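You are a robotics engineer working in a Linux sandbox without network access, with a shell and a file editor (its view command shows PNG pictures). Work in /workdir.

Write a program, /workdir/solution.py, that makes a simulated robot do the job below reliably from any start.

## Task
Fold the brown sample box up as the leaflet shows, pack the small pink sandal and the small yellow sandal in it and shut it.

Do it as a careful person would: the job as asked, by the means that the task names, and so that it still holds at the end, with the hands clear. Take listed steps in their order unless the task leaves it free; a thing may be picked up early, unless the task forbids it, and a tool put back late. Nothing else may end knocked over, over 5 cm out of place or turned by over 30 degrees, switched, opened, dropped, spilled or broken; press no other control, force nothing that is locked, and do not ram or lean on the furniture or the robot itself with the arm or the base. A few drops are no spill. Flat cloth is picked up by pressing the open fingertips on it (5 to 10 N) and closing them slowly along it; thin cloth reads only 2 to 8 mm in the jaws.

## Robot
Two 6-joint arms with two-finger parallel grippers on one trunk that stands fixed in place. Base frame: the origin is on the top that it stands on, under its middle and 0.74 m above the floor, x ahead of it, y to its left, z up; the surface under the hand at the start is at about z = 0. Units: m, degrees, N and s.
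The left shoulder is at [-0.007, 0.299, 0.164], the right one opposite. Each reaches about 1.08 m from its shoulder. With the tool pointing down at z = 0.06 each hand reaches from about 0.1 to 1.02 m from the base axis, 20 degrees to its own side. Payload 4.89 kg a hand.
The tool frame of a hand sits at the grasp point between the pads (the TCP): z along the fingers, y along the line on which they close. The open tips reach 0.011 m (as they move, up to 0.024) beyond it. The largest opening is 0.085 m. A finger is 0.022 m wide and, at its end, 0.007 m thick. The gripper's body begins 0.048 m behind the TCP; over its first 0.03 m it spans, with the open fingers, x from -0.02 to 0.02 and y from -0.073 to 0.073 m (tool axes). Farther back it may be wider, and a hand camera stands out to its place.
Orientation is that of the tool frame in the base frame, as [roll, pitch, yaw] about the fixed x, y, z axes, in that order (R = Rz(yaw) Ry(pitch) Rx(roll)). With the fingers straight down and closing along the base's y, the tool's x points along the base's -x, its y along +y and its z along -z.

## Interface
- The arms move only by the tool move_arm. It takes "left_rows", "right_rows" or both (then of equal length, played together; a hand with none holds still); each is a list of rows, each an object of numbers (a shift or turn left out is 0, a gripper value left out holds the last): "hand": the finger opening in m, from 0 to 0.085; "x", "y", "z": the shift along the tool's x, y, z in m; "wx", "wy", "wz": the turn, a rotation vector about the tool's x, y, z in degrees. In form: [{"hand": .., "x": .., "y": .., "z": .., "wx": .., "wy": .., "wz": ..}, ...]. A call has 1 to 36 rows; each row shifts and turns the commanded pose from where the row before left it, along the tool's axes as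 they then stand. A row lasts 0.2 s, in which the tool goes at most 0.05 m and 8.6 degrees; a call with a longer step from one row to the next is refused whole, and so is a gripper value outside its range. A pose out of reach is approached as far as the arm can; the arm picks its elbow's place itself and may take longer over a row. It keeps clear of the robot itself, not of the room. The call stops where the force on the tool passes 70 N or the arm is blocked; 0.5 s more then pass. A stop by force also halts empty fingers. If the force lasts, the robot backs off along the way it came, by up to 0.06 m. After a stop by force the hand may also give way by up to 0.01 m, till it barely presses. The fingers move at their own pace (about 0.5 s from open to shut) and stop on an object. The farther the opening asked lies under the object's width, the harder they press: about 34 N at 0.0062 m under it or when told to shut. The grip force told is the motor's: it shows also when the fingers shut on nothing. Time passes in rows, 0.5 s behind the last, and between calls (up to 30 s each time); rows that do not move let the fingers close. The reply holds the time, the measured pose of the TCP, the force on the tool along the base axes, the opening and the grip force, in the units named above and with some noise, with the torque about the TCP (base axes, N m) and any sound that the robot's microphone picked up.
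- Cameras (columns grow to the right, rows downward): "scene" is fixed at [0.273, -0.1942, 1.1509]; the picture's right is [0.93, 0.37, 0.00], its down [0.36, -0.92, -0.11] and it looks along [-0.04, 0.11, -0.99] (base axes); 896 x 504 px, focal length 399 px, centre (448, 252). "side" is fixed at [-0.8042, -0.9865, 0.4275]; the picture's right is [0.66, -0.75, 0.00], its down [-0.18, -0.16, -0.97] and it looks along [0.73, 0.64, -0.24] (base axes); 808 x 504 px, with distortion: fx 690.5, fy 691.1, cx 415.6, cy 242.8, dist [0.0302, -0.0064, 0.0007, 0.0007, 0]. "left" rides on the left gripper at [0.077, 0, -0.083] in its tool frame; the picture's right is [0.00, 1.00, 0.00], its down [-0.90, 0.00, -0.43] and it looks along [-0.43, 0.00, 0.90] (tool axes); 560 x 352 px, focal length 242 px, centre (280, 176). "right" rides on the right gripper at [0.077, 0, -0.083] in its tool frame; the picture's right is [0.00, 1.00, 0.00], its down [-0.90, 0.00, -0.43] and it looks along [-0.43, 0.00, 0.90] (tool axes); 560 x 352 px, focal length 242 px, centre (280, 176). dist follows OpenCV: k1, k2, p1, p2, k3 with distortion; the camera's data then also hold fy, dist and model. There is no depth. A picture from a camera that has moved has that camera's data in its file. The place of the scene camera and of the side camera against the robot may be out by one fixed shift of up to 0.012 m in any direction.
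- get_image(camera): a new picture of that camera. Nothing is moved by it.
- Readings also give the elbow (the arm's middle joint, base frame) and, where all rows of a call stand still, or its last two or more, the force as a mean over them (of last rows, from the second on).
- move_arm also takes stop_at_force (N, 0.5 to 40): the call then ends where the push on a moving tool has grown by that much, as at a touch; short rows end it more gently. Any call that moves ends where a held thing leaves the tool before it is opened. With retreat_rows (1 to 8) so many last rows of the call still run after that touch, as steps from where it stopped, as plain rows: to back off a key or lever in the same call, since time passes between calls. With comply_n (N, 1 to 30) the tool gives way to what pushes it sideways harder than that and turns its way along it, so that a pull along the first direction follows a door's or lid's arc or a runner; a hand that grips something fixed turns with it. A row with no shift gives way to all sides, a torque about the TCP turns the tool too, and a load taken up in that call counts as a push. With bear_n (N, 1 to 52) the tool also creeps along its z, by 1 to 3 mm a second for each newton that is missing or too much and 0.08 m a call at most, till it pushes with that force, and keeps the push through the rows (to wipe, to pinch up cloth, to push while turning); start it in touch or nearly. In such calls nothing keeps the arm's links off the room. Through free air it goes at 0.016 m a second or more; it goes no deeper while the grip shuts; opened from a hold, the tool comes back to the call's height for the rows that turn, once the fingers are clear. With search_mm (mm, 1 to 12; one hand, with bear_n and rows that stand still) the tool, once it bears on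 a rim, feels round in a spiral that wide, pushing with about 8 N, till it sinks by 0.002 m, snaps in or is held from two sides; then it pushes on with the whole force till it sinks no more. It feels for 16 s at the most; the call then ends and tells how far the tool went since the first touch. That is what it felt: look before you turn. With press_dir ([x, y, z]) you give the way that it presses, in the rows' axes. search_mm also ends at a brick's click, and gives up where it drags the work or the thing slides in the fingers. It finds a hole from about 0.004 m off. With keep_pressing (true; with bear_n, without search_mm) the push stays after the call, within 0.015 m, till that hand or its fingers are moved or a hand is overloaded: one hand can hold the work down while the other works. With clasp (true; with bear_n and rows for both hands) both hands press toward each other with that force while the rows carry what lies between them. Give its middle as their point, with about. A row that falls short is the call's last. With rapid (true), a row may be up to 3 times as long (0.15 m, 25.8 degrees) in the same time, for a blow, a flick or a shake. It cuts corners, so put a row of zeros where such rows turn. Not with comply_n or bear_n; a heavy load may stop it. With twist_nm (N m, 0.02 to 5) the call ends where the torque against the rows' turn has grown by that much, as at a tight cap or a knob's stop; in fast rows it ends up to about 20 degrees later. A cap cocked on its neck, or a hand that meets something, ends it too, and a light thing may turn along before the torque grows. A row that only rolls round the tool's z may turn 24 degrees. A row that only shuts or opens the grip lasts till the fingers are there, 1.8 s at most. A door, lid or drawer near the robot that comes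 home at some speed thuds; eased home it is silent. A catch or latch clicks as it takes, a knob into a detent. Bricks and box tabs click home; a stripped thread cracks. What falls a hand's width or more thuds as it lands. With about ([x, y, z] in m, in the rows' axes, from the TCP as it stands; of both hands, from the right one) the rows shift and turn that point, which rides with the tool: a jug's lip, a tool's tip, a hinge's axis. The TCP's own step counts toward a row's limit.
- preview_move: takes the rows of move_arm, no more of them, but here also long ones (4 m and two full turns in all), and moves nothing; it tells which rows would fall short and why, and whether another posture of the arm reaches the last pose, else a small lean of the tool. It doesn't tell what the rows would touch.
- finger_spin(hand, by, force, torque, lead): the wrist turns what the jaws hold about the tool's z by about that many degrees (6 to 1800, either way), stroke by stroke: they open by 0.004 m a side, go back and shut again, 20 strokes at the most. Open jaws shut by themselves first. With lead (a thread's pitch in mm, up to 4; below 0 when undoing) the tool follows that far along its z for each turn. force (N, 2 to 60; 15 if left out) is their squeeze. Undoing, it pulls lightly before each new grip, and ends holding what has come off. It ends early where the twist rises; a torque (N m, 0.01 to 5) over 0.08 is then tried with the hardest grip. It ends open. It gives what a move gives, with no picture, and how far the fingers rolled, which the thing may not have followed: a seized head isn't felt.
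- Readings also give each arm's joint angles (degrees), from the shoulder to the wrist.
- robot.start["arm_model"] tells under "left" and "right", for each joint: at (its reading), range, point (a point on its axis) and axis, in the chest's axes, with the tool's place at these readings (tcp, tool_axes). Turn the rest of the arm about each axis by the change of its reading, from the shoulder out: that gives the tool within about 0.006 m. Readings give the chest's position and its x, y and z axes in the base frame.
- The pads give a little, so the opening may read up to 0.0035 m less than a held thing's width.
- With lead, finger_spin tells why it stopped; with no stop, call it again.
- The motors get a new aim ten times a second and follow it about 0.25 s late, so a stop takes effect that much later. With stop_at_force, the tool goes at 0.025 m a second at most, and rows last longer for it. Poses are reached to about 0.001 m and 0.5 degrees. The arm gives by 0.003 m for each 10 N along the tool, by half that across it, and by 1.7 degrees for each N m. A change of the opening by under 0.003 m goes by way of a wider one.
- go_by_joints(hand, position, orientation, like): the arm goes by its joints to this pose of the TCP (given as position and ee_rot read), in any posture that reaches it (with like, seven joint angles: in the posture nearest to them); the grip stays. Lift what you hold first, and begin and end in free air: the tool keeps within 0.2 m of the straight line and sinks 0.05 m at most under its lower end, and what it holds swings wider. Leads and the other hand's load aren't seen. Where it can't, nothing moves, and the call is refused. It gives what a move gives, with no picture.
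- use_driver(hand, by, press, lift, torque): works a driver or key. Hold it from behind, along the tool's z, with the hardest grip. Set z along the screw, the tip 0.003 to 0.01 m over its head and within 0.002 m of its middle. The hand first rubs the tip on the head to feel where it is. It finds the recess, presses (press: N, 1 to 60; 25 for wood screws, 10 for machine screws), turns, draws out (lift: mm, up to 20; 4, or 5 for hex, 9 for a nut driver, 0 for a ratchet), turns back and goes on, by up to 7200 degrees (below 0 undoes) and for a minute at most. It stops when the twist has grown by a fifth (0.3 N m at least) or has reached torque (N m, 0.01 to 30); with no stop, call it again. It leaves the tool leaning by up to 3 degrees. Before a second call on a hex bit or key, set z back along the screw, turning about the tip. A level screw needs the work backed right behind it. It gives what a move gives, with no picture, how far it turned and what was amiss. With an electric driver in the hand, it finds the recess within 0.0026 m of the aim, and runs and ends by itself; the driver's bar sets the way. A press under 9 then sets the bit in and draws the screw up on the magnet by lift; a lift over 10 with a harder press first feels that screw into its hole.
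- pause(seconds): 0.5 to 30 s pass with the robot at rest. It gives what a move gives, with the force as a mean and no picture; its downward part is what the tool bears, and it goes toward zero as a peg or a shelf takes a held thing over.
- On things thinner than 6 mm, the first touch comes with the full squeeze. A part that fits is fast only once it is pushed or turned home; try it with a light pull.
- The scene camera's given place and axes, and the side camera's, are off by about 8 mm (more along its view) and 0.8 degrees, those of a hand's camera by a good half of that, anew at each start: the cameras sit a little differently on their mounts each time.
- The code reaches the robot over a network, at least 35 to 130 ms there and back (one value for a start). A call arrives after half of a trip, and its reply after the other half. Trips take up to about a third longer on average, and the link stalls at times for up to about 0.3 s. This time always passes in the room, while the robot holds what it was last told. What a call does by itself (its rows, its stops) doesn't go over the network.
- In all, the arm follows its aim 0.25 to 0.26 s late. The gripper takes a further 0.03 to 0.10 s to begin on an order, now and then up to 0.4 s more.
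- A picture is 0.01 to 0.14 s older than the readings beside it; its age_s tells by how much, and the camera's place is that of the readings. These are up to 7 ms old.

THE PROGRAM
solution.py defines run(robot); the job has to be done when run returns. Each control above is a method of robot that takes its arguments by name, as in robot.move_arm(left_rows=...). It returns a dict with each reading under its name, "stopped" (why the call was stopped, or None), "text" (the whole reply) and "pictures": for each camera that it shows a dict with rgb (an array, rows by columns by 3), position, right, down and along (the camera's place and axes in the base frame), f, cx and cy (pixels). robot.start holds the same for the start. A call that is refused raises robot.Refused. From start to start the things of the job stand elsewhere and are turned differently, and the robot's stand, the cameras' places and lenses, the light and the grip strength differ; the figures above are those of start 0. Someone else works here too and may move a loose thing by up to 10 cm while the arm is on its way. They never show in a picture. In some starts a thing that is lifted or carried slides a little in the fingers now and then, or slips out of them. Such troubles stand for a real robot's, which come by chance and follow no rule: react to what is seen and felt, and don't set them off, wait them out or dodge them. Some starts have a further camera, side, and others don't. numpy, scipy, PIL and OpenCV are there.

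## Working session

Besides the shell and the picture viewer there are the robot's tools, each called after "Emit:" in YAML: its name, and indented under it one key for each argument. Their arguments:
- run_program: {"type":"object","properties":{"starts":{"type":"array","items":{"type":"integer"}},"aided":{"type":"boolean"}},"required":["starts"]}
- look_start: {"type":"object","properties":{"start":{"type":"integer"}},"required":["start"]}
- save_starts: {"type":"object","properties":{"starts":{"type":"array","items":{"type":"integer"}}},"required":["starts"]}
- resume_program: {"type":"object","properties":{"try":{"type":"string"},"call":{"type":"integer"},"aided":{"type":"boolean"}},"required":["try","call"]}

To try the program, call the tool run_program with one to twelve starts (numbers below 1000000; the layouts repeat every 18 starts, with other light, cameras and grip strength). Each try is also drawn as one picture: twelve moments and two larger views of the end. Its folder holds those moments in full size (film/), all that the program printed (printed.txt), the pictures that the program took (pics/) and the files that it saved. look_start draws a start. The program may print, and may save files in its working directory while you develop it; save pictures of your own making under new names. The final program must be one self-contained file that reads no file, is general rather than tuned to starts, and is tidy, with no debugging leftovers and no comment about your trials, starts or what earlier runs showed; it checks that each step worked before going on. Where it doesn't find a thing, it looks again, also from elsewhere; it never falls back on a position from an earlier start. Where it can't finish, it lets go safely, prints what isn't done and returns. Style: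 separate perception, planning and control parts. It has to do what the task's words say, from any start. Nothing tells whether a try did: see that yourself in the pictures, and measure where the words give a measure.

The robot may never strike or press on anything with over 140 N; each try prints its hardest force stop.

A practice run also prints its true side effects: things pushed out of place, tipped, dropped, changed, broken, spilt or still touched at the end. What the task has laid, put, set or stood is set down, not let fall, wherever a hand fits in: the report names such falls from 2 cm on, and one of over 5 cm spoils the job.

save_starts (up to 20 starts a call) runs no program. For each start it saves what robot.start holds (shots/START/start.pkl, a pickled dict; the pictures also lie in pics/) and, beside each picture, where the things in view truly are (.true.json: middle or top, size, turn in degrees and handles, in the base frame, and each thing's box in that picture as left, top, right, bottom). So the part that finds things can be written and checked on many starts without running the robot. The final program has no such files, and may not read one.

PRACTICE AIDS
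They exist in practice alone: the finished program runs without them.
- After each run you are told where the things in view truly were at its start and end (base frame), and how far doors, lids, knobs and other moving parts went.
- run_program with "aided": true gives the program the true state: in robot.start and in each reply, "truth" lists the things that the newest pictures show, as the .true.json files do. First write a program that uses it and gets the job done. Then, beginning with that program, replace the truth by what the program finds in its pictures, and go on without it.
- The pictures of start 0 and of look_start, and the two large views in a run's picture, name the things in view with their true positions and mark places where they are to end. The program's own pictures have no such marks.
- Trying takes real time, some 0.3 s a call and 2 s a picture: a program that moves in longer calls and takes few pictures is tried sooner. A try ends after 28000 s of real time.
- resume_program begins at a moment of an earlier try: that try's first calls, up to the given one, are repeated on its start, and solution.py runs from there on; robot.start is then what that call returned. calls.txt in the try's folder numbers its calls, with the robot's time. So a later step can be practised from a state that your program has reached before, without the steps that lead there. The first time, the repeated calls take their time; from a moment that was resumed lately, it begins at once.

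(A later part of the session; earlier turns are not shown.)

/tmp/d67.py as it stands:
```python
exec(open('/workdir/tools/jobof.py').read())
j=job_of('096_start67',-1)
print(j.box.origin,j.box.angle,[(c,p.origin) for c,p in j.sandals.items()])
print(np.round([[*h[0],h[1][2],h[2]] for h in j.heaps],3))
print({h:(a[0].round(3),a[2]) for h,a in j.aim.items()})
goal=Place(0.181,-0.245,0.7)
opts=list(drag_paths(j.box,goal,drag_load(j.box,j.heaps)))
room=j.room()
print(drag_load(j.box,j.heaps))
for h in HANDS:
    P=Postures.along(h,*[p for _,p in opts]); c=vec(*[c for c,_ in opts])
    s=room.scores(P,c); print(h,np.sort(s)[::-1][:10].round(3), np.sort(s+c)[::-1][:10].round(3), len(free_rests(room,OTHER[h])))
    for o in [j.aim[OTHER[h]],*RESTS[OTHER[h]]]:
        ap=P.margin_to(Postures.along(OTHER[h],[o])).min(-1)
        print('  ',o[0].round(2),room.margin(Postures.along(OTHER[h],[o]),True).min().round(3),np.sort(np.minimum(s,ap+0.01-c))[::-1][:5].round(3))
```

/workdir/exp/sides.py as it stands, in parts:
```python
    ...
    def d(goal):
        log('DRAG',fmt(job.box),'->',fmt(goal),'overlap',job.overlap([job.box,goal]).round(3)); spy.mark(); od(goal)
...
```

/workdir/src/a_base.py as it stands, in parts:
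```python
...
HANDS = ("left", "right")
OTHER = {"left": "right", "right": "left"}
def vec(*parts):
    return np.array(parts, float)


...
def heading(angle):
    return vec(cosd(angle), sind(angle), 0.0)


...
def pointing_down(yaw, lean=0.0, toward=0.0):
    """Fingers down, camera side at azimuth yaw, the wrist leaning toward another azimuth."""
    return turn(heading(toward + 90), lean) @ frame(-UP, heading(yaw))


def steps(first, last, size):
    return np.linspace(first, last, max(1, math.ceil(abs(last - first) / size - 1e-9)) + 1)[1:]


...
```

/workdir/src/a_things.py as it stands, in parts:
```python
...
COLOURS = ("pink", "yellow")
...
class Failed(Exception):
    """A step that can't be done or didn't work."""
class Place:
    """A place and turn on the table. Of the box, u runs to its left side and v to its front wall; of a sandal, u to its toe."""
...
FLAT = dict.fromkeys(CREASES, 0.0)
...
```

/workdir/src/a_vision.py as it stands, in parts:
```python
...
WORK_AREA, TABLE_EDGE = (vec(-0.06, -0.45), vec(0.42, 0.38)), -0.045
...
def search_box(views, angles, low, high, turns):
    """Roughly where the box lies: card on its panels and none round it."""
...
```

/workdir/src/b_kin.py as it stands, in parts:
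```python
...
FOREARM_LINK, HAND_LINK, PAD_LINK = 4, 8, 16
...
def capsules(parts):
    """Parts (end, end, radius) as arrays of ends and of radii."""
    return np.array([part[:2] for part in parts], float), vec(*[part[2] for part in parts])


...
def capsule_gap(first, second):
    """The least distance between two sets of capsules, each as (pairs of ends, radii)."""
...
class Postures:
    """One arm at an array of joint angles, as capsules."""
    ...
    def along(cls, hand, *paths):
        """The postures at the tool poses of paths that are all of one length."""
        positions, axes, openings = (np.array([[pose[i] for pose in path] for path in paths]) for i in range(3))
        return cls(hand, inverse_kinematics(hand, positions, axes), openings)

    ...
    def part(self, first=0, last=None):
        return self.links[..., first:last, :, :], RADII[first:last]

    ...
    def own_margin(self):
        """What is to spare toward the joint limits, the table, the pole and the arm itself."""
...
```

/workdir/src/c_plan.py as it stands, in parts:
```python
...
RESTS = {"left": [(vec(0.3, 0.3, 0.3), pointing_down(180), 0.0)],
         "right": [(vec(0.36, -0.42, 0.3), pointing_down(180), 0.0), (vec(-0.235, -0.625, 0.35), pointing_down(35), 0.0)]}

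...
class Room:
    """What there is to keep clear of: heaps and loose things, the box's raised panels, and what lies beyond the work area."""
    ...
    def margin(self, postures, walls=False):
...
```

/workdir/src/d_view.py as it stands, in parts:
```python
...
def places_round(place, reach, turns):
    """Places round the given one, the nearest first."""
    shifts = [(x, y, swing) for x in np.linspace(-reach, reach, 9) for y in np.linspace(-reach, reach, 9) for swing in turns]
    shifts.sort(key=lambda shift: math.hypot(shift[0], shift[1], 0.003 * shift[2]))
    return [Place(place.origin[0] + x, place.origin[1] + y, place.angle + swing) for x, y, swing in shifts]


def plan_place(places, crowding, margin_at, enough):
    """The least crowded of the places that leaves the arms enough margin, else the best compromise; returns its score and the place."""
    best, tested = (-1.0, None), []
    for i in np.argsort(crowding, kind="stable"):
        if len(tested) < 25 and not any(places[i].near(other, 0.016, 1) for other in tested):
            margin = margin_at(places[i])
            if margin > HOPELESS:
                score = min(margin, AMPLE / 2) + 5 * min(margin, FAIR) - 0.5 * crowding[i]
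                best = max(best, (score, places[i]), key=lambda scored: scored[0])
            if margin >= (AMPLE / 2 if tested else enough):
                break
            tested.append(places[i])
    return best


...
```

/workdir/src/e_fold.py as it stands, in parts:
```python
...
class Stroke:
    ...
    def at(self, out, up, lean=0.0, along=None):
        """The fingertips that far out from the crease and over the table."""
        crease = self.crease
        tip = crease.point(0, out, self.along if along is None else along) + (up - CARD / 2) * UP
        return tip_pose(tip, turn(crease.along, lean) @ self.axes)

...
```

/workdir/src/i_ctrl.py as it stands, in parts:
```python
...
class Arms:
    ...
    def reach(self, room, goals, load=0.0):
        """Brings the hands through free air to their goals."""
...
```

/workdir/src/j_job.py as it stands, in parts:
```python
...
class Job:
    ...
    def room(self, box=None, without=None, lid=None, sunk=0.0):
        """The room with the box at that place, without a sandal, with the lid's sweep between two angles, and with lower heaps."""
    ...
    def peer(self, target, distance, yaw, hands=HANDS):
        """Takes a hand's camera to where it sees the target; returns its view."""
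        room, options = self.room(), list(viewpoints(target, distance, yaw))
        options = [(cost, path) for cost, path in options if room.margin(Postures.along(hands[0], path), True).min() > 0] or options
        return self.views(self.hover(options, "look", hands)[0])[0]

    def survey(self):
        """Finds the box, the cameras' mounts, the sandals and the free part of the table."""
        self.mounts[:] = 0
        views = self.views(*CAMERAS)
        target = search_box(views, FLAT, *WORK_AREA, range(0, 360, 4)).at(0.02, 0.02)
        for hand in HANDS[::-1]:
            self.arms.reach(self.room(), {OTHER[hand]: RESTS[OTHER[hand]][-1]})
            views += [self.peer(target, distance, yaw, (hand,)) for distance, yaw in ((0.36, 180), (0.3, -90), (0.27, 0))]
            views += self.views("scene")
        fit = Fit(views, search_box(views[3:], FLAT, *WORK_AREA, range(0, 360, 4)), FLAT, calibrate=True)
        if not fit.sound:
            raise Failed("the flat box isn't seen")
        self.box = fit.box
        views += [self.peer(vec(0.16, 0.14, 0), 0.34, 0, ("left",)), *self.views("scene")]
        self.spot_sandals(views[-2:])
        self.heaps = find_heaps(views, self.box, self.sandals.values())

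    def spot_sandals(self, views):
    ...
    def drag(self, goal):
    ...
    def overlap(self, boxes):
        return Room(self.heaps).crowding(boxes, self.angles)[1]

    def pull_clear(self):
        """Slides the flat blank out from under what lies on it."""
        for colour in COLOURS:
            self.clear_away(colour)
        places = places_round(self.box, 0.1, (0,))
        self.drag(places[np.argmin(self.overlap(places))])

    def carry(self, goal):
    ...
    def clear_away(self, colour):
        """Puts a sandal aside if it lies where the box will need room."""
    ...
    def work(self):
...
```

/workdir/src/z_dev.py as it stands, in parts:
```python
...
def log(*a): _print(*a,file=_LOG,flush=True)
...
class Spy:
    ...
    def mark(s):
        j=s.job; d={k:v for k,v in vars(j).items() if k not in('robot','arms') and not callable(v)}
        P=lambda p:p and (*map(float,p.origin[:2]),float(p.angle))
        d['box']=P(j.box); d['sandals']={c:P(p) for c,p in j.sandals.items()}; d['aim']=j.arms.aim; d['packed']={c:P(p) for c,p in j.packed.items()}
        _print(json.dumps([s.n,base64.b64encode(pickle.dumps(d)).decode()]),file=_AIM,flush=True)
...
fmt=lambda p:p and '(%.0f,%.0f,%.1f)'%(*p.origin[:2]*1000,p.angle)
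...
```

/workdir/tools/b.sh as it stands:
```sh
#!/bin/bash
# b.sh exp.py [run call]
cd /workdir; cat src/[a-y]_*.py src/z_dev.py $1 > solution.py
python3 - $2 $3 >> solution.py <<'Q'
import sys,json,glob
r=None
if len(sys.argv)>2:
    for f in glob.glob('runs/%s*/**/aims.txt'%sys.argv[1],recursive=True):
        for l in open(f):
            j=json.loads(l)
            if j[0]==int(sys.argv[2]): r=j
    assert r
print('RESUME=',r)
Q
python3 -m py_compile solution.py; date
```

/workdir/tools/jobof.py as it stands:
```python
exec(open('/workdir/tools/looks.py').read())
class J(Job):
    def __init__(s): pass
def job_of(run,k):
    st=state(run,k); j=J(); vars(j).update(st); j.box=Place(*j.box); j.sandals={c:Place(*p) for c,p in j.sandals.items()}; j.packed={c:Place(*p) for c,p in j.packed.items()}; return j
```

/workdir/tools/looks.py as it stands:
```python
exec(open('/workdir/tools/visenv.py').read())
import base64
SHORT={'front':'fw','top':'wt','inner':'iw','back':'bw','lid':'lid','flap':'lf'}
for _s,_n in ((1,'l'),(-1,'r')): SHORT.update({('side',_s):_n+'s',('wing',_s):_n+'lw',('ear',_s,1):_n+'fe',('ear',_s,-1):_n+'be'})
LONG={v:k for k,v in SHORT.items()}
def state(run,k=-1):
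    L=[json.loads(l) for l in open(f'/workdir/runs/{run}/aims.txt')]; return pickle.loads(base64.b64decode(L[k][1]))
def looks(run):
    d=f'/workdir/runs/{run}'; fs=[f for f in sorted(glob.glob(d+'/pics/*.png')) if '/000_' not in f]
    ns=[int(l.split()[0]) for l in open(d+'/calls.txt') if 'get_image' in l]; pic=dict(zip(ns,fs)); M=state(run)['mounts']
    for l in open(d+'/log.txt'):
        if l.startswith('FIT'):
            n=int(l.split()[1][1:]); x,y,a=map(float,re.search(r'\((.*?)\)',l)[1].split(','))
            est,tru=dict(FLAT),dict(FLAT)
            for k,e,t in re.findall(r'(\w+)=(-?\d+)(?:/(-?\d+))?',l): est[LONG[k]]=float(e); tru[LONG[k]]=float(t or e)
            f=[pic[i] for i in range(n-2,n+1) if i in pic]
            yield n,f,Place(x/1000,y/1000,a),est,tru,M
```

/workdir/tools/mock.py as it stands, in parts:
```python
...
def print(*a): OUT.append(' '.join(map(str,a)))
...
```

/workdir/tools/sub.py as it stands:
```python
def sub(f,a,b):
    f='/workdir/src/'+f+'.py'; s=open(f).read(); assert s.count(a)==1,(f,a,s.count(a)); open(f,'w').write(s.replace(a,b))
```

View /workdir/v/p.png

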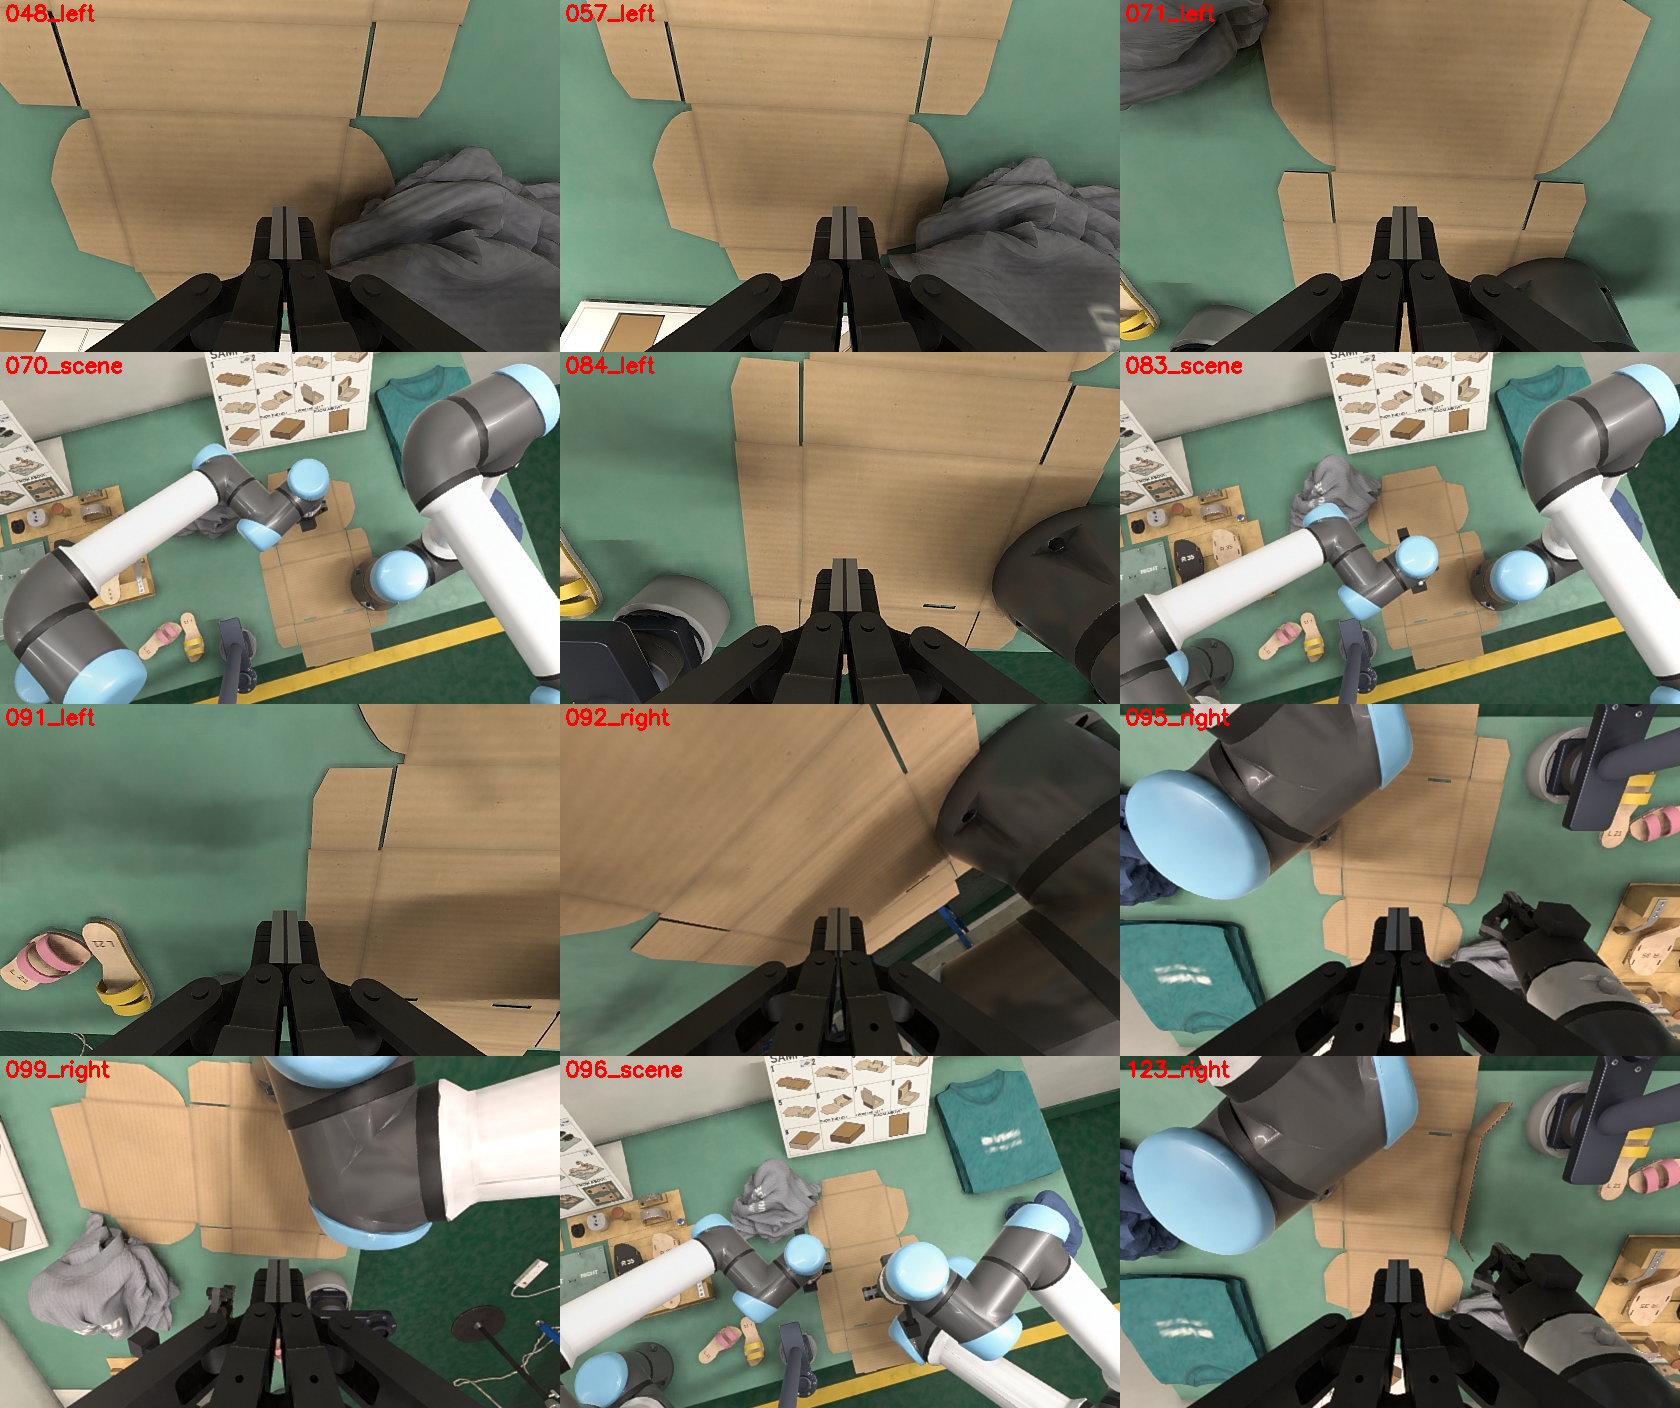

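```bash
cd /workdir && for r in 063_start6 068_start24 069_start24 072_start24; do echo == $r; grep -n "passed its limit\|shirt=\|drag\|slide" runs/$r/log.txt | cut -c1-200 | head -14; done; sed -n 43p runs/096_start60/calls.txt | cut -c1-600; cat src/b_kin.py
```

```text
== 063_start6
12:  NOTE #32 ['stopped in row 12 (left hand): the force on the tool passed its limit at 70 N (the readings are from after the stop); the commanded pose is now the measured one'] [([0.1258, -0.216, 0.
13:EXC Failed('the left hand was stopped (stopped in row 12 (left hand): the force on the tool passed its limit at 70 N (the readings are from after the stop); the commanded pose is now the measured o
== 068_start24
32: #43 drag l 7 [-24   1  27] F [ 6  0 15] w0.0 [-16  -2] 2  
33: #44 drag l 4 [ -1   0 140] F [0 0 0] w0.0 [ 9 -2] 2  
40: #55 drag l 4 [-8  1 26] F [ 5 -2 15] w0.0 [-6  0] 0  
41: #56 drag l 4 [ -1   0 141] F [-1  0 -1] w0.0 [ 2 -1] 0  
94: #116 pin r 3 [  81 -221   27] F [-1  0  0] w0.1 [-1 -2] 0  llw=2 stopped in row 3 (right hand): the force on the tool passed its limit at 70 N (the readings are from after the stop); the commanded
95:PRINT Trouble with the step 'turn an ear in': the right hand was stopped (stopped in row 3 (right hand): the force on the tool passed its limit at 70 N (the readings are from after the stop); the c
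141: #165 let_go r 6 [ 135 -125  141] F [-1  0  0] w54.7 [ 33 -16] 9  lbe=-22 ls=77 stopped in row 6 (left hand): the force on the tool passed its limit at 70 N (the readings are from after the stop);
== 069_start24
2: #4 reach l 11 [300 299 302] F [1 0 0] w0.1 [ 142 -188] 88  shirt=430,-20 
32: #43 drag l 22 [ -99 -233   27] F [ 7  0 14] w0.2 [-65  -7] -3  lf=1 rlw=1 shirt=428,-34 SLOW59
33: #44 drag l 4 [   0 -229  140] F [ 1  0 -1] w0.2 [35 -3] -3  shirt=428,-32 
48: #60 drag l 7 [ -25 -233   26] F [ 5  1 14] w0.2 [-17  -4] -1  shirt=428,-36 
49: #61 drag l 4 [   1 -229  140] F [ 0  0 -1] w0.2 [10  1] 0  shirt=428,-34 
53:END #66 t102 12:51:02 lf=1 llw=2 rlw=1 shirt=428,-34
== 072_start24
2: #4 reach l 11 [300 299 301] F [1 0 0] w0.1 [ 142 -188] 88  shirt=430,-20 
30: #42 drag l 31 [-144 -233   26] F [ 6  1 14] w0.0 [-98  -9] -6  lf=1 llw=1 rlw=1 shirt=430,-28 SLOW58
31: #43 drag l 5 [ -43 -229  140] F [1 0 0] w0.0 [ 1 -5] -6   
359:END #393 t718 13:09:53 bw=88 fw=90 iw=97 lbe=90 lf=87 lfe=90 lid=92 llw=90 ls=91 rbe=90 rfe=90 rlw=93 rs=89 wt=82 shirt=430,-28
43 81.2 s move_arm

# ----------------------------------------------------------------------------------------------
# Planning: arm kinematics and clearances
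# ----------------------------------------------------------------------------------------------

MIRROR = {"right": vec(1, 1, 1), "left": vec(1, -1, 1)}
SHOULDER = vec(0.06, -0.42, 0.164)
JOINT_RANGE = np.array([[-170, 170], [-95, 112], [2, 164], [-66, 273], [-170, 170], [-175, 175]], float)
UPPER_ARM, FOREARM, WRIST_OFFSET, WRIST_LINK, TOOL_LENGTH = 0.425, 0.392, 0.134, 0.1, 0.242
RADII = vec(0.082, 0.06, 0.05, 0.065, 0.038, 0.04, 0.04, 0.04,
            0.042, 0.024, *[0.011, 0.011, 0.018, 0.018, 0.014, 0.014], *[0.006] * 4)
FOREARM_LINK, HAND_LINK, PAD_LINK = 4, 8, 16
POLE = [((0, 0, 0), (0, 0, 0.04), 0.05), ((0.03, 0, 0.085), (-0.1, 0, 0.085), 0.035), ((-0.01, 0, 0.09), (-0.16, 0, 1.0), 0.035)]
FOOTINGS = [(SHOULDER * m * vec(1, 1, 0), SHOULDER * m, 0.095) for m in MIRROR.values()]


def capsules(parts):
    """Parts (end, end, radius) as arrays of ends and of radii."""
    return np.array([part[:2] for part in parts], float), vec(*[part[2] for part in parts])


def tip_reach(opening):
    """How far the fingertips stand out beyond the grasp point."""
    return np.sqrt(0.0575 ** 2 - (opening / 2 - 0.0057) ** 2) - 0.033


def level(angles):
    return np.stack([np.cos(angles), np.sin(angles), 0 * angles], -1)


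def inverse_kinematics(hand, positions, axes):
    """The joint angles for each of the tool poses; not a number where a pose is out of reach."""
    m = MIRROR[hand]
    z, x = axes[..., 2] * m, axes[..., 0] * m
    wrist = positions * m - TOOL_LENGTH * z - SHOULDER
    with np.errstate(invalid="ignore"):
        pan = np.arctan2(wrist[..., 1], wrist[..., 0]) - np.arcsin(WRIST_OFFSET / np.hypot(wrist[..., 0], wrist[..., 1]))
        ahead, aside = level(pan), level(pan + np.pi / 2)
        link = np.cross(z, aside)
        size = np.sqrt(dots(link, link))
        link /= np.where(size < 0.2, np.nan, size)[..., None]
        root = wrist - WRIST_LINK * link
        r, h = dots(root, ahead), root[..., 2]
        elbow = np.arccos((r * r + h * h - UPPER_ARM ** 2 - FOREARM ** 2) / (2 * UPPER_ARM * FOREARM))
        lift = np.arctan2(r, h) - np.arctan2(FOREARM * np.sin(elbow), UPPER_ARM + FOREARM * np.cos(elbow))
        q = np.degrees(np.stack([pan, lift, elbow, lift + elbow - np.arctan2(-link[..., 2], dots(link, ahead)),
                                 np.arccos(dots(z, aside)), np.arctan2(dots(np.cross(x, link), z), -dots(link, x))], -1))
        q[..., 3] = (q[..., 3] + 66) % 360 - 66
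    return q


def forward_kinematics(hand, q):
    """The tool's place and axes, and the two ends of each arm link, for each set of joint angles."""
    m, q = MIRROR[hand], np.radians(q)
    ahead, aside = level(q[..., 0]), level(q[..., 0] + np.pi / 2)
    lift, elbow, bend, tilt, roll = (q[..., i, None] for i in range(1, 6))
    upper = np.sin(lift) * ahead + np.cos(lift) * UP
    fore = np.sin(lift + elbow) * ahead + np.cos(lift + elbow) * UP
    link = np.cos(lift + elbow - bend) * ahead - np.sin(lift + elbow - bend) * UP
    z = np.cos(tilt) * aside + np.sin(tilt) * np.cross(aside, link)
    x = -np.cos(roll) * link - np.sin(roll) * np.cross(z, link)
    shoulder = SHOULDER + 0 * aside
    hub = shoulder + 0.138 * aside
    joint = shoulder + 0.007 * aside + UPPER_ARM * upper
    first = joint + FOREARM * fore
    second = first + (WRIST_OFFSET - 0.007) * aside
    wrist = second + WRIST_LINK * link
    links = np.array([(shoulder - 0.16 * UP, shoulder - 0.01 * UP), (hub - 0.1 * aside, hub + 0.02 * aside),
                      (hub, hub + 0.4 * upper), (joint + 0.03 * aside, joint + 0.165 * aside),
                      (joint + 0.01 * fore, first), (first - 0.02 * aside, first + 0.12 * aside),
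                      (second - 0.01 * link, second + 0.11 * link), (wrist - 0.02 * z, wrist + 0.06 * z)])
    return ((wrist + TOOL_LENGTH * z) * m, np.stack([x * m, np.cross(z * m, x * m), z * m], -1),
            np.moveaxis(links, (0, 1), (-3, -2)) * m)


def hand_links(opening):
    """The gripper's body, camera, knuckles and pads in the tool frame."""
    t, half, o = tip_reach(opening), opening / 2, 0 * opening
    links = [((o, o, o - 0.15), (o, o, o - 0.1)), ((o + 0.08, o - 0.008, o - 0.09), (o + 0.08, o + 0.008, o - 0.09))]
    links += [((o, s * (half + 0.022), t - 0.052), (o, s * (0.052 + opening * 0.12), -0.065 - opening / 4)) for s in (1, -1)]
    links += [((o, s * (half + 0.008), t - 0.05), (o, o + s * 0.013, o - 0.077)) for s in (1, -1)]
    links += [((o, s * (half + 0.012), t - 0.045), (o, s * (half + 0.02), t - 0.052)) for s in (1, -1)]
    links += [((o + x, s * (half + 0.004), t - 0.005), (o + x, s * (half + 0.008), t - 0.04))
              for s in (1, -1) for x in (-0.006, 0.006)]
    return np.moveaxis(np.array(links), (0, 1, 2), (-3, -2, -1))


def capsule_gap(first, second):
    """The least distance between two sets of capsules, each as (pairs of ends, radii)."""
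    a, b = first[0][..., 0, :], second[0][..., 0, :]
    u, v = first[0][..., 1, :] - a, second[0][..., 1, :] - b
    bt, vt = b.swapaxes(-1, -2), v.swapaxes(-1, -2)
    uu, uv, vv = dots(u, u)[..., None] + 1e-12, u @ vt, dots(v, v)[..., None, :] + 1e-12
    uw, vw = dots(u, a)[..., None] - u @ bt, a @ vt - dots(v, b)[..., None, :]
    ww = dots(a, a)[..., None] + dots(b, b)[..., None, :] - 2 * a @ bt
    s = np.clip((uv * vw - vv * uw) / np.maximum(uu * vv - uv * uv, 1e-14), 0, 1)
    t = np.clip((uv * s + vw) / vv, 0, 1)
    s = np.clip((uv * t - uw) / uu, 0, 1)
    apart = np.sqrt(np.abs(ww + s * (s * uu + 2 * uw - 2 * t * uv) + t * (t * vv - 2 * vw)))
    return (apart - first[1][:, None] - second[1]).min((-1, -2))


class Postures:
    """One arm at an array of joint angles, as capsules."""

    def __init__(self, hand, q, openings):
        self.hand, self.reached = hand, ~np.isnan(q).any(-1)
        self.q, self.openings = np.nan_to_num(q), openings + np.zeros(q.shape[:-1])
        self.positions, self.axes, arm = forward_kinematics(hand, self.q)
        gripper = hand_links(self.openings) @ self.axes.swapaxes(-1, -2)[..., None, :, :]
        self.links = np.concatenate([arm, gripper + self.positions[..., None, None, :]], -3)

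    @classmethod
    def along(cls, hand, *paths):
        """The postures at the tool poses of paths that are all of one length."""
        positions, axes, openings = (np.array([[pose[i] for pose in path] for path in paths]) for i in range(3))
        return cls(hand, inverse_kinematics(hand, positions, axes), openings)

    def __getitem__(self, index):
        some = copy.copy(self)
        vars(some).update({name: values[index] for name, values in vars(self).items() if name != "hand"})
        return some

    def part(self, first=0, last=None):
        return self.links[..., first:last, :, :], RADII[first:last]

    def lowest(self, first, last=None):
        return (self.links[..., first:last, :, 2].min(-1) - RADII[first:last]).min(-1)

    def own_margin(self):
        """What is to spare toward the joint limits, the table, the pole and the arm itself."""
        joints = np.minimum(self.q - JOINT_RANGE[:, 0], JOINT_RANGE[:, 1] - self.q).min(-1)
        beyond = self.part(FOREARM_LINK + 1, PAD_LINK)
        return np.where(self.reached, np.min([
            (joints - 3) * 0.003, self.lowest(FOREARM_LINK, HAND_LINK + 2) - 0.01, capsule_gap(self.part(1), capsules(POLE)),
            capsule_gap(beyond, self.part(0, 1)) - 0.025, capsule_gap(beyond, self.part(1, 3)) - 0.045,
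            capsule_gap(self.part(HAND_LINK, PAD_LINK), self.part(FOREARM_LINK, FOREARM_LINK + 1)) - 0.045], 0), -1.0)

    def margin_to(self, other):
        """What is to spare toward the other arm in all of its postures."""
        gaps = []
        for own, others, least in (((0, HAND_LINK), (0, PAD_LINK - 4), 0.042), ((HAND_LINK, PAD_LINK - 4), (0, HAND_LINK), 0.042),
                                   ((HAND_LINK, PAD_LINK - 4), (HAND_LINK, PAD_LINK - 4), 0.025)):
            ends, radii = other.part(*others)
            ends = ends.reshape(-1, 2, 3)
            gaps.append(capsule_gap(self.part(*own), (ends, np.resize(radii, len(ends)))) - least)
        return np.min(gaps, 0)
```

```bash
cd /workdir && sed -n 1,235p src/a_vision.py; cat >> /tmp/d67.py <<'E'
np.set_printoptions(precision=3)
P=Postures.along('right',[RESTS['right'][-1]]); print(P.q,P.own_margin(),Room().margin(P))
for h in j.heaps:
    g=[capsule_gap(P.part(i,i+1),capsules([h])).item() for i in range(FOREARM_LINK,20)]
    if min(g)<0.05: print(h,np.round(g,3))
print(P.links[0,0,:9])
E
python /tmp/d67.py | tail -34
```

```text
# ----------------------------------------------------------------------------------------------
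# Perception
# ----------------------------------------------------------------------------------------------

CAMERAS = ("scene", "left", "right")
MOUNT_DOUBT = np.array([(0.008, 0.008, 0.016, 0.8, 0.8, 0.8, 0.3), *[(0.004, 0.004, 0.009, 0.4, 0.4, 0.4, 0.3)] * 2])
WORK_AREA, TABLE_EDGE = (vec(-0.06, -0.45), vec(0.42, 0.38)), -0.045


def lookup(image, pixels):
    """The image's values at the pixels; zero beyond its border."""
    flat = pixels.astype(np.float32).reshape(len(pixels), -1, 2)
    return cv2.remap(image, flat, None, cv2.INTER_LINEAR).reshape(pixels.shape[:-1])


class View:
    """A picture, sorted by colour, with its camera. The mount holds that camera's shift, turn and edge bias."""

    def __init__(self, name, picture, mounts):
        self.camera, self.mounts = CAMERAS.index(name), mounts
        self.position = vec(*picture["position"])
        self.axes = frame(vec(*picture["along"]), vec(*picture["right"]))
        self.focal, self.centre = picture["f"], vec(picture["cx"], picture["cy"]) - 0.5
        rgb = cv2.GaussianBlur(np.asarray(picture["rgb"], np.float32), (0, 0), 0.8) + 4
        self.red, self.blue = (np.log(rgb[..., i] / rgb[..., 1]) for i in (0, 2))
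        self.light = rgb[..., 1]
        self.card = self.where((self.red > 0.06) & (self.red < 0.5) & (self.blue < -0.16) & (self.blue > -0.7))
        self.green = self.where((self.red < -0.13) & (self.blue < -0.02))
        self.known = self.card + self.green
        self.straps = {"pink": self.where((self.red > 0.17) & (self.blue > -0.04)),
                       "yellow": self.where((self.red > -0.05) & (self.red < 0.4) & (self.blue < -0.6))}
        self.pale = np.maximum(self.where(self.red > 0) * np.clip(4 * self.blue + 1.7, 0.1, 1), self.straps["yellow"])
        self.pale += np.log(np.maximum(self.light, 60) / np.median(self.light))

    def where(self, condition):
        return (condition & (self.light > 22)).astype(np.float32)

    def in_camera(self, points, mounts=None):
        mount = (self.mounts if mounts is None else mounts)[self.camera]
        return ((points - self.position) @ self.axes - mount[:3]) @ Rotation.from_rotvec(mount[3:6], degrees=True).as_matrix()

    def pixels(self, points, mounts=None):
        local = self.in_camera(points, mounts)
        return self.centre + self.focal * local[..., :2] / np.maximum(local[..., 2:], 0.02)

    def sample(self, image, points):
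        return lookup(image, self.pixels(points))


def outline(view, frames):
    """Points along the box's outline in the view: their panel, place in the blank, pixel and outward direction."""
    hulls, samples = [], []
    for panel, (slab, axes, origin) in enumerate(zip(SLABS, *frames)):
        corners = view.pixels(slab @ axes.T + origin)
        first = cv2.convexHull(corners.astype(np.float32), returnPoints=False).ravel()
        second = np.roll(first, -1)
        edges = corners[second] - corners[first]
        lengths = np.hypot(*edges.T) + 1e-9
        normals = edges[:, ::-1] * vec(1, -1) / lengths[:, None]
        hulls.append((normals, dots(normals, corners[first])))
        for a, b, length, normal in zip(slab[first], slab[second], lengths, normals):
            count = int(min(length / 4, np.linalg.norm(b - a) / 0.005))
            samples += [(panel, *(a + (b - a) * (i + 0.5) / count), *normal) for i in range(count)]
    samples = np.array(samples)
    panels, spots, normals = samples[:, 0].astype(int), samples[:, 1:4], samples[:, 4:]
    points = placed(frames, panels, spots)
    pixels = view.pixels(points)
    probes = pixels + vec(0, 4, -2.5)[:, None, None] * normals
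    apart = np.min([(probes @ sides.T - offsets).max(-1) for sides, offsets in hulls], 0)
    kept = (apart[0] > -0.05) & (apart[1] > 2.5) & (apart[2] < -0.5) & (view.in_camera(points)[:, 2] > 0.05)
    kept &= ((pixels > 0) & (pixels < view.light.shape[::-1])).all(1)
    return panels[kept], spots[kept], pixels[kept], normals[kept]


def placed(frames, panels, spots):
    return np.einsum("nij,nj->ni", frames[0][panels], spots) + frames[1][panels]


def card_edges(view, pixels, normals, reach):
    """How far out from each pixel the card gives way to the green ground; not a number where that isn't seen."""
    offsets = np.arange(-reach - 3, reach + 4.0)
    line = pixels[:, None] + offsets[:, None] * normals[:, None]
    red, card, green = lookup(view.red, line) + 0.05, lookup(view.card, line) > 0.7, lookup(view.green, line) > 0.7
    before, after = red[:, 3:-4], red[:, 4:-3]
    found = (before > 0) & (after <= 0) & (card[:, 1:-6] | card[:, :-7]) & (green[:, 6:-1] | green[:, 7:])
    places = np.where(found, offsets[3:-4] + before / np.maximum(before - after, 1e-6), np.inf)
    nearest = places[np.arange(len(places)), np.argmin(np.abs(places), 1)]
    return np.where(np.isfinite(nearest), nearest, np.nan)


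class Fit:
    """The box's place and crease angles that make its outline agree with the views.

    The state holds x, y, the turn and the creases' angles, and with calibrate also the cameras' mounts."""

    def __init__(self, views, box, angles, loose=(), calibrate=False):
        self.views, self.size = views, 3 + len(CREASES)
        self.state = self.expected = vec(*box.origin[:2], box.angle, *[angles[crease] for crease in CREASES])
        self.doubt = vec(0.01, 0.01, 3, *[15 if crease in loose else 4 if abs(angles[crease]) > 8 else 0.7 for crease in CREASES])
        if calibrate:
            self.state, self.doubt = np.append(self.state, views[0].mounts), np.append(self.doubt, MOUNT_DOUBT)
            self.expected = np.append(self.expected, 0 * MOUNT_DOUBT)
        self.refine(*(0.02, 0.012) * calibrate, 0.012, 0.007, 0.004, 0.003)
        self.box, self.angles = self.unpacked(self.state)
        self.agreed, self.denied = votes(views, self.box, self.angles)
        self.merit = self.agreed - self.denied
        self.plausible = self.agreed > max(40, 5 * self.denied)
        self.sound = self.plausible and (self.spread[:3] < (0.0012, 0.0012, 0.6)).all()

    @staticmethod
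    def unpacked(state):
        return Place(*state[:3]), dict(zip(CREASES, state[3:]))

    def frames(self, state):
        return panel_frames(*self.unpacked(state))

    def mounts(self, state):
        return state[self.size:].reshape(3, -1) if len(state) > self.size else self.views[0].mounts

    def matches(self, reach):
        for view in self.views:
            panels, spots, pixels, normals = outline(view, self.frames(self.state))
            if len(panels):
                pixel = np.median(view.in_camera(placed(self.frames(self.state), panels, spots))[:, 2]) / view.focal
                span = int(np.clip(reach / pixel, 3, 25))
                out = card_edges(view, pixels, normals, span)
                seen = ~np.isnan(out)
                yield view, panels[seen], spots[seen], (pixels + out[:, None] * normals)[seen], normals[seen], span

    def misses(self, state, matches):
        frames, mounts = self.frames(state), self.mounts(state)
        return np.concatenate([np.zeros(0)] + [
            dots(view.pixels(placed(frames, panels, spots), mounts) - pixels, normals) + mounts[view.camera, 6]
            for view, panels, spots, pixels, normals, _ in matches])

    def refine(self, *reaches):
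        """Finds the edges within each reach of the outline in turn, and moves the outline onto them."""
        for reach in reaches:
            matches = list(self.matches(reach))
            misses = self.misses(self.state, matches)
            slopes = np.column_stack([(self.misses(self.state + 0.01 * step, matches) - misses) / 0.01
                                      for step in np.diag(self.doubt)])
            spans = np.concatenate([np.zeros(0)] + [np.full(len(match[1]), match[-1]) for match in matches])
            offset, change = (self.state - self.expected) / self.doubt, np.zeros(len(self.state))
            for share in (1.0, 0.5, 0.3, 0.2, 0.2):
                weights = 0.3 / (1 + ((misses + slopes @ change) / (share * spans)) ** 2) ** 2
                covariance = np.linalg.inv(slopes.T * weights @ slopes + np.eye(len(change)))
                change = -covariance @ (slopes.T @ (weights * misses) + offset)
            self.state = self.state + change * self.doubt
            self.spread = np.sqrt(np.diag(covariance)) * self.doubt
            self.views[0].mounts[:] = self.mounts(self.state)


def votes(views, box, angles):
    """At how many points of the box's outline the views bear it out, and at how many they don't."""
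    frames, agreed, denied = panel_frames(box, angles), 0, 0
    for view in views:
        _, _, pixels, normals = outline(view, frames)
        if len(pixels):
            met = np.abs(card_edges(view, pixels, normals, 3)) < 2
            wrong = (lookup(view.green, pixels - 2.5 * normals) > 0.7) | (lookup(view.card, pixels + 3 * normals) > 0.7)
            agreed, denied = agreed + met.sum(), denied + (wrong & ~met).sum()
    return agreed, denied


def best_place(layers, low, high, angles, cell):
    """The place between low and high, and the turn, at which a pattern meets the most evidence.

    Each layer has points of the pattern, their weights, and a function that gives the evidence at places in the room."""
    margin = math.ceil(max(np.hypot(*points[:, :2].T).max() for points, _, _ in layers) / cell) + 1
    nx, ny = np.ceil((high - low) / cell).astype(int) + 1
    grid, terms = grid_over(low - margin * cell, (nx + 2 * margin, ny + 2 * margin), cell), []
    for points, weights, evidence in layers:
        maps = {height: evidence(grid + height * UP) for height in set(points[:, 2])}
        terms += [maps[height] * np.float32(weight) for height, weight in zip(points[:, 2], weights + np.zeros(len(points)))]
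    points, best = np.concatenate([layer[0] for layer in layers]), (-np.inf,)
    for angle in angles:
        total = np.zeros((nx, ny), np.float32)
        for term, (i, j, _) in zip(terms, np.rint(points @ turn(UP, angle).T / cell).astype(int) + margin):
            total += term[i:i + nx, j:j + ny]
        i, j = np.unravel_index(np.argmax(total), total.shape)
        best = max(best, (total[i, j], low[0] + cell * i, low[1] + cell * j, angle))
    return Place(*best[1:])


def search_box(views, angles, low, high, turns):
    """Roughly where the box lies: card on its panels and none round it."""
    frames, inside, around = panel_frames(Place(0, 0, 0), angles), [], []
    shadows = [cv2.convexHull((slab @ axes.T + origin)[:, :2].astype(np.float32)) for slab, axes, origin in zip(SLABS, *frames)]
    for panel, axes, origin in zip(PANELS.values(), *frames):
        corners = np.array([(*corner, CARD) for corner in panel[3]]) @ axes.T + origin
        for a, b in zip(corners, np.roll(corners, -1, 0)):
            out = unit(cross(b - a, axes[:, 2]))
            out *= np.sign(out @ (a - corners.mean(0)))
            for share in np.arange(0.008, np.linalg.norm(b - a), 0.02):
                point = a + share * unit(b - a)
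                free = [far for far in (0.008, 0.025) if all(
                    cv2.pointPolygonTest(shadow, tuple((point + far * out)[:2]), True) < -0.004 for shadow in shadows)]
                around += [point + far * out for far in free]
                inside += [point - far * out for far in free or (0.01,)]
    points = np.array(inside + around)
    points[:, 2] = np.round(points[:, 2] / 0.02) * 0.02

    def evidence(places):
        return sum(view.sample(view.card - view.green, places) for view in views)

    return best_place([(points, np.repeat([1.0, -1.0], [len(inside), len(around)]), evidence)], low, high, turns, 0.006)


def ear_angle(views, box, angles, ear):
    """The angle at which a hand's camera shows the flutes of the ear's upper edge; None if none does."""
    (_, side, end), panel, best = ear, list(PANELS).index(ear), (0.2, None)
    lines = np.array([[(side * (HALF_U + EAR_OUTLINE[-1][1]), end * (EAR_V + far), CARD / 2 + aside)
                       for far in np.linspace(0.008, 0.042, 35)] for aside in (0, 0.005, -0.005)])
    for angle in np.arange(-48.0, 112.0, 2.0):
        axes, origins = panel_frames(box, {**angles, ear: angle})
        edge, *beside = lines @ axes[panel].T + origins[panel]
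        for view in (view for view in views if view.camera):
            light = np.log(view.sample(view.light, edge) + 1)
            clear = (view.sample(view.known, np.array(beside)) > 0.7).all(0) & (view.in_camera(edge)[:, 2] > 0.05)
            ripple = np.median(np.abs(light[6:] + light[:-6] - 2 * light[3:-3]) * clear[3:-3])
            best = max(best, (ripple, angle), key=lambda scored: scored[0])
    return best[1]


def refolded(fit, loose):
    """Tries other angles for one crease after another, while a good part of the outline is denied."""
    for _ in range(3):
        if fit.denied < 15:
            break
        changes = [(crease, fit.angles[crease] + sign * size) for crease in CREASES if crease in loose or not fit.plausible
                   for size in (4, 8, 15, 25, 40, 60, 85) for sign in (1, -1)]
        changes = [change for change in changes if min(-5, fit.angles[change[0]]) < change[1] < 115]
        changes.sort(key=lambda change: -np.subtract(*votes(fit.views, fit.box, {**fit.angles, change[0]: change[1]})))
left [0.03 0.03 0.03 0.03 0.03 0.03 0.03 0.03 0.03 0.03] [0.03 0.03 0.03 0.03 0.03 0.03 0.03 0.03 0.03 0.03] 1
   [0.2  0.14 0.15] 0.043 [-0.08 -0.08 -0.08 -0.08 -0.08]
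   [ 0.36 -0.42  0.3 ] 0.061 [-0.03 -0.03 -0.03 -0.03 -0.03]
   [-0.24 -0.62  0.35] -0.0 [0.03 0.03 0.03 0.03 0.03]
right [-0.01 -0.01 -0.01 -0.01 -0.01 -0.01 -0.01 -0.01 -0.03 -0.03] [-0.01 -0.01 -0.01 -0.01 -0.01 -0.01 -0.01 -0.01 -0.03 -0.03] 1
   [0.3 0.3 0.3] 0.061 [-0.01 -0.01 -0.01 -0.01 -0.01]
   [0.3 0.3 0.3] 0.061 [-0.01 -0.01 -0.01 -0.01 -0.01]
[[[-167.106  -21.721  106.866   85.145   90.     -22.106]]] [[-0.]] [[-0.]]
[[[ 0.06  -0.42   0.004]
  [ 0.06  -0.42   0.154]]

 [[ 0.068 -0.457  0.164]
  [ 0.095 -0.574  0.164]]

 [[ 0.091 -0.555  0.164]
  [ 0.235 -0.521  0.536]]

 [[ 0.222 -0.421  0.559]
  [ 0.252 -0.553  0.559]]

 [[ 0.205 -0.394  0.56 ]
  [-0.166 -0.479  0.592]]

 [[-0.17  -0.459  0.592]
  [-0.139 -0.596  0.592]]

 [[-0.128 -0.6    0.592]
  [-0.245 -0.627  0.592]]

 [[-0.235 -0.625  0.612]
  [-0.235 -0.625  0.532]]

 [[-0.235 -0.625  0.5  ]
  [-0.235 -0.625  0.45 ]]]
```

```bash
cd /workdir && cat > /tmp/e.py <<'E'
exec(open('/workdir/tools/sub.py').read())
sub('c_plan',"(vec(-0.235, -0.625, 0.35), pointing_down(35), 0.0)","(vec(-0.225, -0.64, 0.35), pointing_down(38), 0.0)")
sub('j_job','''        target = search_box(views, FLAT, *WORK_AREA, range(0, 360, 4)).at(0.02, 0.02)
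        for hand in HANDS[::-1]:
            self.arms.reach(self.room(), {OTHER[hand]: RESTS[OTHER[hand]][-1]})
            views += [self.peer(target, distance, yaw, (hand,)) for distance, yaw in ((0.36, 180), (0.3, -90), (0.27, 0))]
            views += self.views("scene")
''','''        views += self.look_round(search_box(views, FLAT, *WORK_AREA, range(0, 360, 4)).at(0.02, 0.02))
''')
sub('j_job','''    def survey(self):
''','''    def look_round(self, target):
        """Views of the target from several sides, by all cameras."""
        views = []
        for hand in HANDS[::-1]:
            self.arms.reach(self.room(), {OTHER[hand]: RESTS[OTHER[hand]][-1]})
            views += [self.peer(target, distance, yaw, (hand,)) for distance, yaw in ((0.36, 180), (0.3, -90), (0.27, 0))]
            views += self.views("scene")
        return views

    def survey(self):
''')
sub('j_job','''        self.box = fit.box
        views += [self.peer(vec(0.16, 0.14, 0)''','''        self.box = fit.box
        self.map_table(views)

    def map_table(self, views):
        views = [*views, self.peer(vec(0.16, 0.14, 0)''')
sub('j_job','''        """Slides the flat blank out from under what lies on it."""
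        for colour in COLOURS:
            self.clear_away(colour)
        places = places_round(self.box, 0.1, (0,))
        self.drag(places[np.argmin(self.overlap(places))])
''','''        """Slides the flat blank straight out from under what lies on it, and sees how far that has come along."""
        for colour in COLOURS:
            self.clear_away(colour)
        way = min(ways_out(self.box), key=lambda way: self.overlap(way).sum())
        self.drag(way[np.argmin(self.overlap(way))])
        self.map_table(self.look_round(self.box.at(0.05, -0.05)))
''')
sub('d_view','''def plan_place(''','''def ways_out(place):
    """For each course, the places along a straight way from the given one."""
    return [[Place(*(place.origin + far * heading(course))[:2], place.angle) for far in steps(0, 0.11, 0.01)]
            for course in range(0, 360, 10)]


def plan_place(''')
E
python /tmp/e.py; cat > /tmp/d.py <<'E'
exec(open('/workdir/tools/jobof.py').read())
np.set_printoptions(precision=3)
for run in ['096_start60','096_start67']+[d.split('/')[-2] for d in sorted(glob.glob('/workdir/runs/08[67]*/aims.txt'))]:
    try: j=job_of(run,1)
    except Exception as e: print(run,e); continue
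    o=j.overlap([j.box])[0]
    if o<0.008: continue
    way=min(ways_out(j.box),key=lambda way:j.overlap(way).sum()); ov=j.overlap(way)
    print(run,int(run.split('start')[1])%18,j.box.origin,round(j.box.angle),round(o,3),way[np.argmin(ov)].origin-j.box.origin,ov)
E
python /tmp/d.py
```

```text
096_start60 6 [ 0.141 -0.188  0.   ] 88 0.082 [-0.045 -0.078  0.   ] [ 0.072  0.062  0.052  0.042  0.032  0.022  0.012  0.002 -0.    -0.    -0.   ]
096_start67 13 [ 0.231 -0.194  0.   ] 1 0.057 [-0.046 -0.039  0.   ] [ 0.047  0.037  0.027  0.017  0.007 -0.    -0.    -0.    -0.    -0.    -0.   ]
086_start23 5 [ 0.232 -0.233  0.   ] -13 0.054 [-0.056 -0.021  0.   ] [ 0.044  0.034  0.024  0.015  0.005 -0.    -0.    -0.    -0.    -0.    -0.   ]
086_start31 13 [ 0.231 -0.195  0.   ] 1 0.054 [-0.066 -0.024  0.   ] [ 0.044  0.034  0.028  0.022  0.014  0.006 -0.    -0.    -0.    -0.     0.001]
086_start35 17 [ 0.211 -0.269  0.   ] -2 0.02 [-0.03   0.005  0.   ] [ 0.01  0.   -0.   -0.   -0.   -0.   -0.   -0.   -0.   -0.   -0.  ]
087_start41 5 [ 0.234 -0.233  0.   ] -13 0.052 [-0.056 -0.021  0.   ] [ 0.042  0.032  0.023  0.013  0.003 -0.    -0.    -0.    -0.    -0.    -0.   ]
087_start42 6 [ 0.142 -0.187  0.   ] 88 0.086 [-0.   -0.09  0.  ] [ 0.076  0.066  0.056  0.046  0.036  0.026  0.016  0.006 -0.    -0.    -0.   ]
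087_start49 13 [ 0.231 -0.195  0.   ] 1 0.054 [-0.061 -0.035  0.   ] [ 0.044  0.034  0.024  0.017  0.009  0.001 -0.    -0.    -0.    -0.    -0.   ]
```

```bash
cd /workdir && nproc && cat > exp/sides.py <<'E'
def main(spy,job):
    global ways_out
    import random
    old=job.persist
    def p(what,*a):
        if what=="turn an ear in": raise Failed('stop')
        old(what,*a)
    job.persist=p
    od=job.drag
    def d(goal):
        log('DRAG',fmt(job.box),'->',fmt(goal),'overlap',job.overlap([job.box,goal]).round(3)); spy.mark(); od(goal)
        log('CORNERS',spy.T['grey t-shirt'])
    job.drag=d
    ow=ways_out; n=[0]; course=random.choice([24,26,27,27,28])
    def w(b):
        n[0]+=1
        return [ow(b)[course]] if n[0]==1 and b.angle>60 else ow(b)
    ways_out=w
    job.work()
E
tools/b.sh exp/sides.py
```

```text
2
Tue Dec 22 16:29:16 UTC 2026
```

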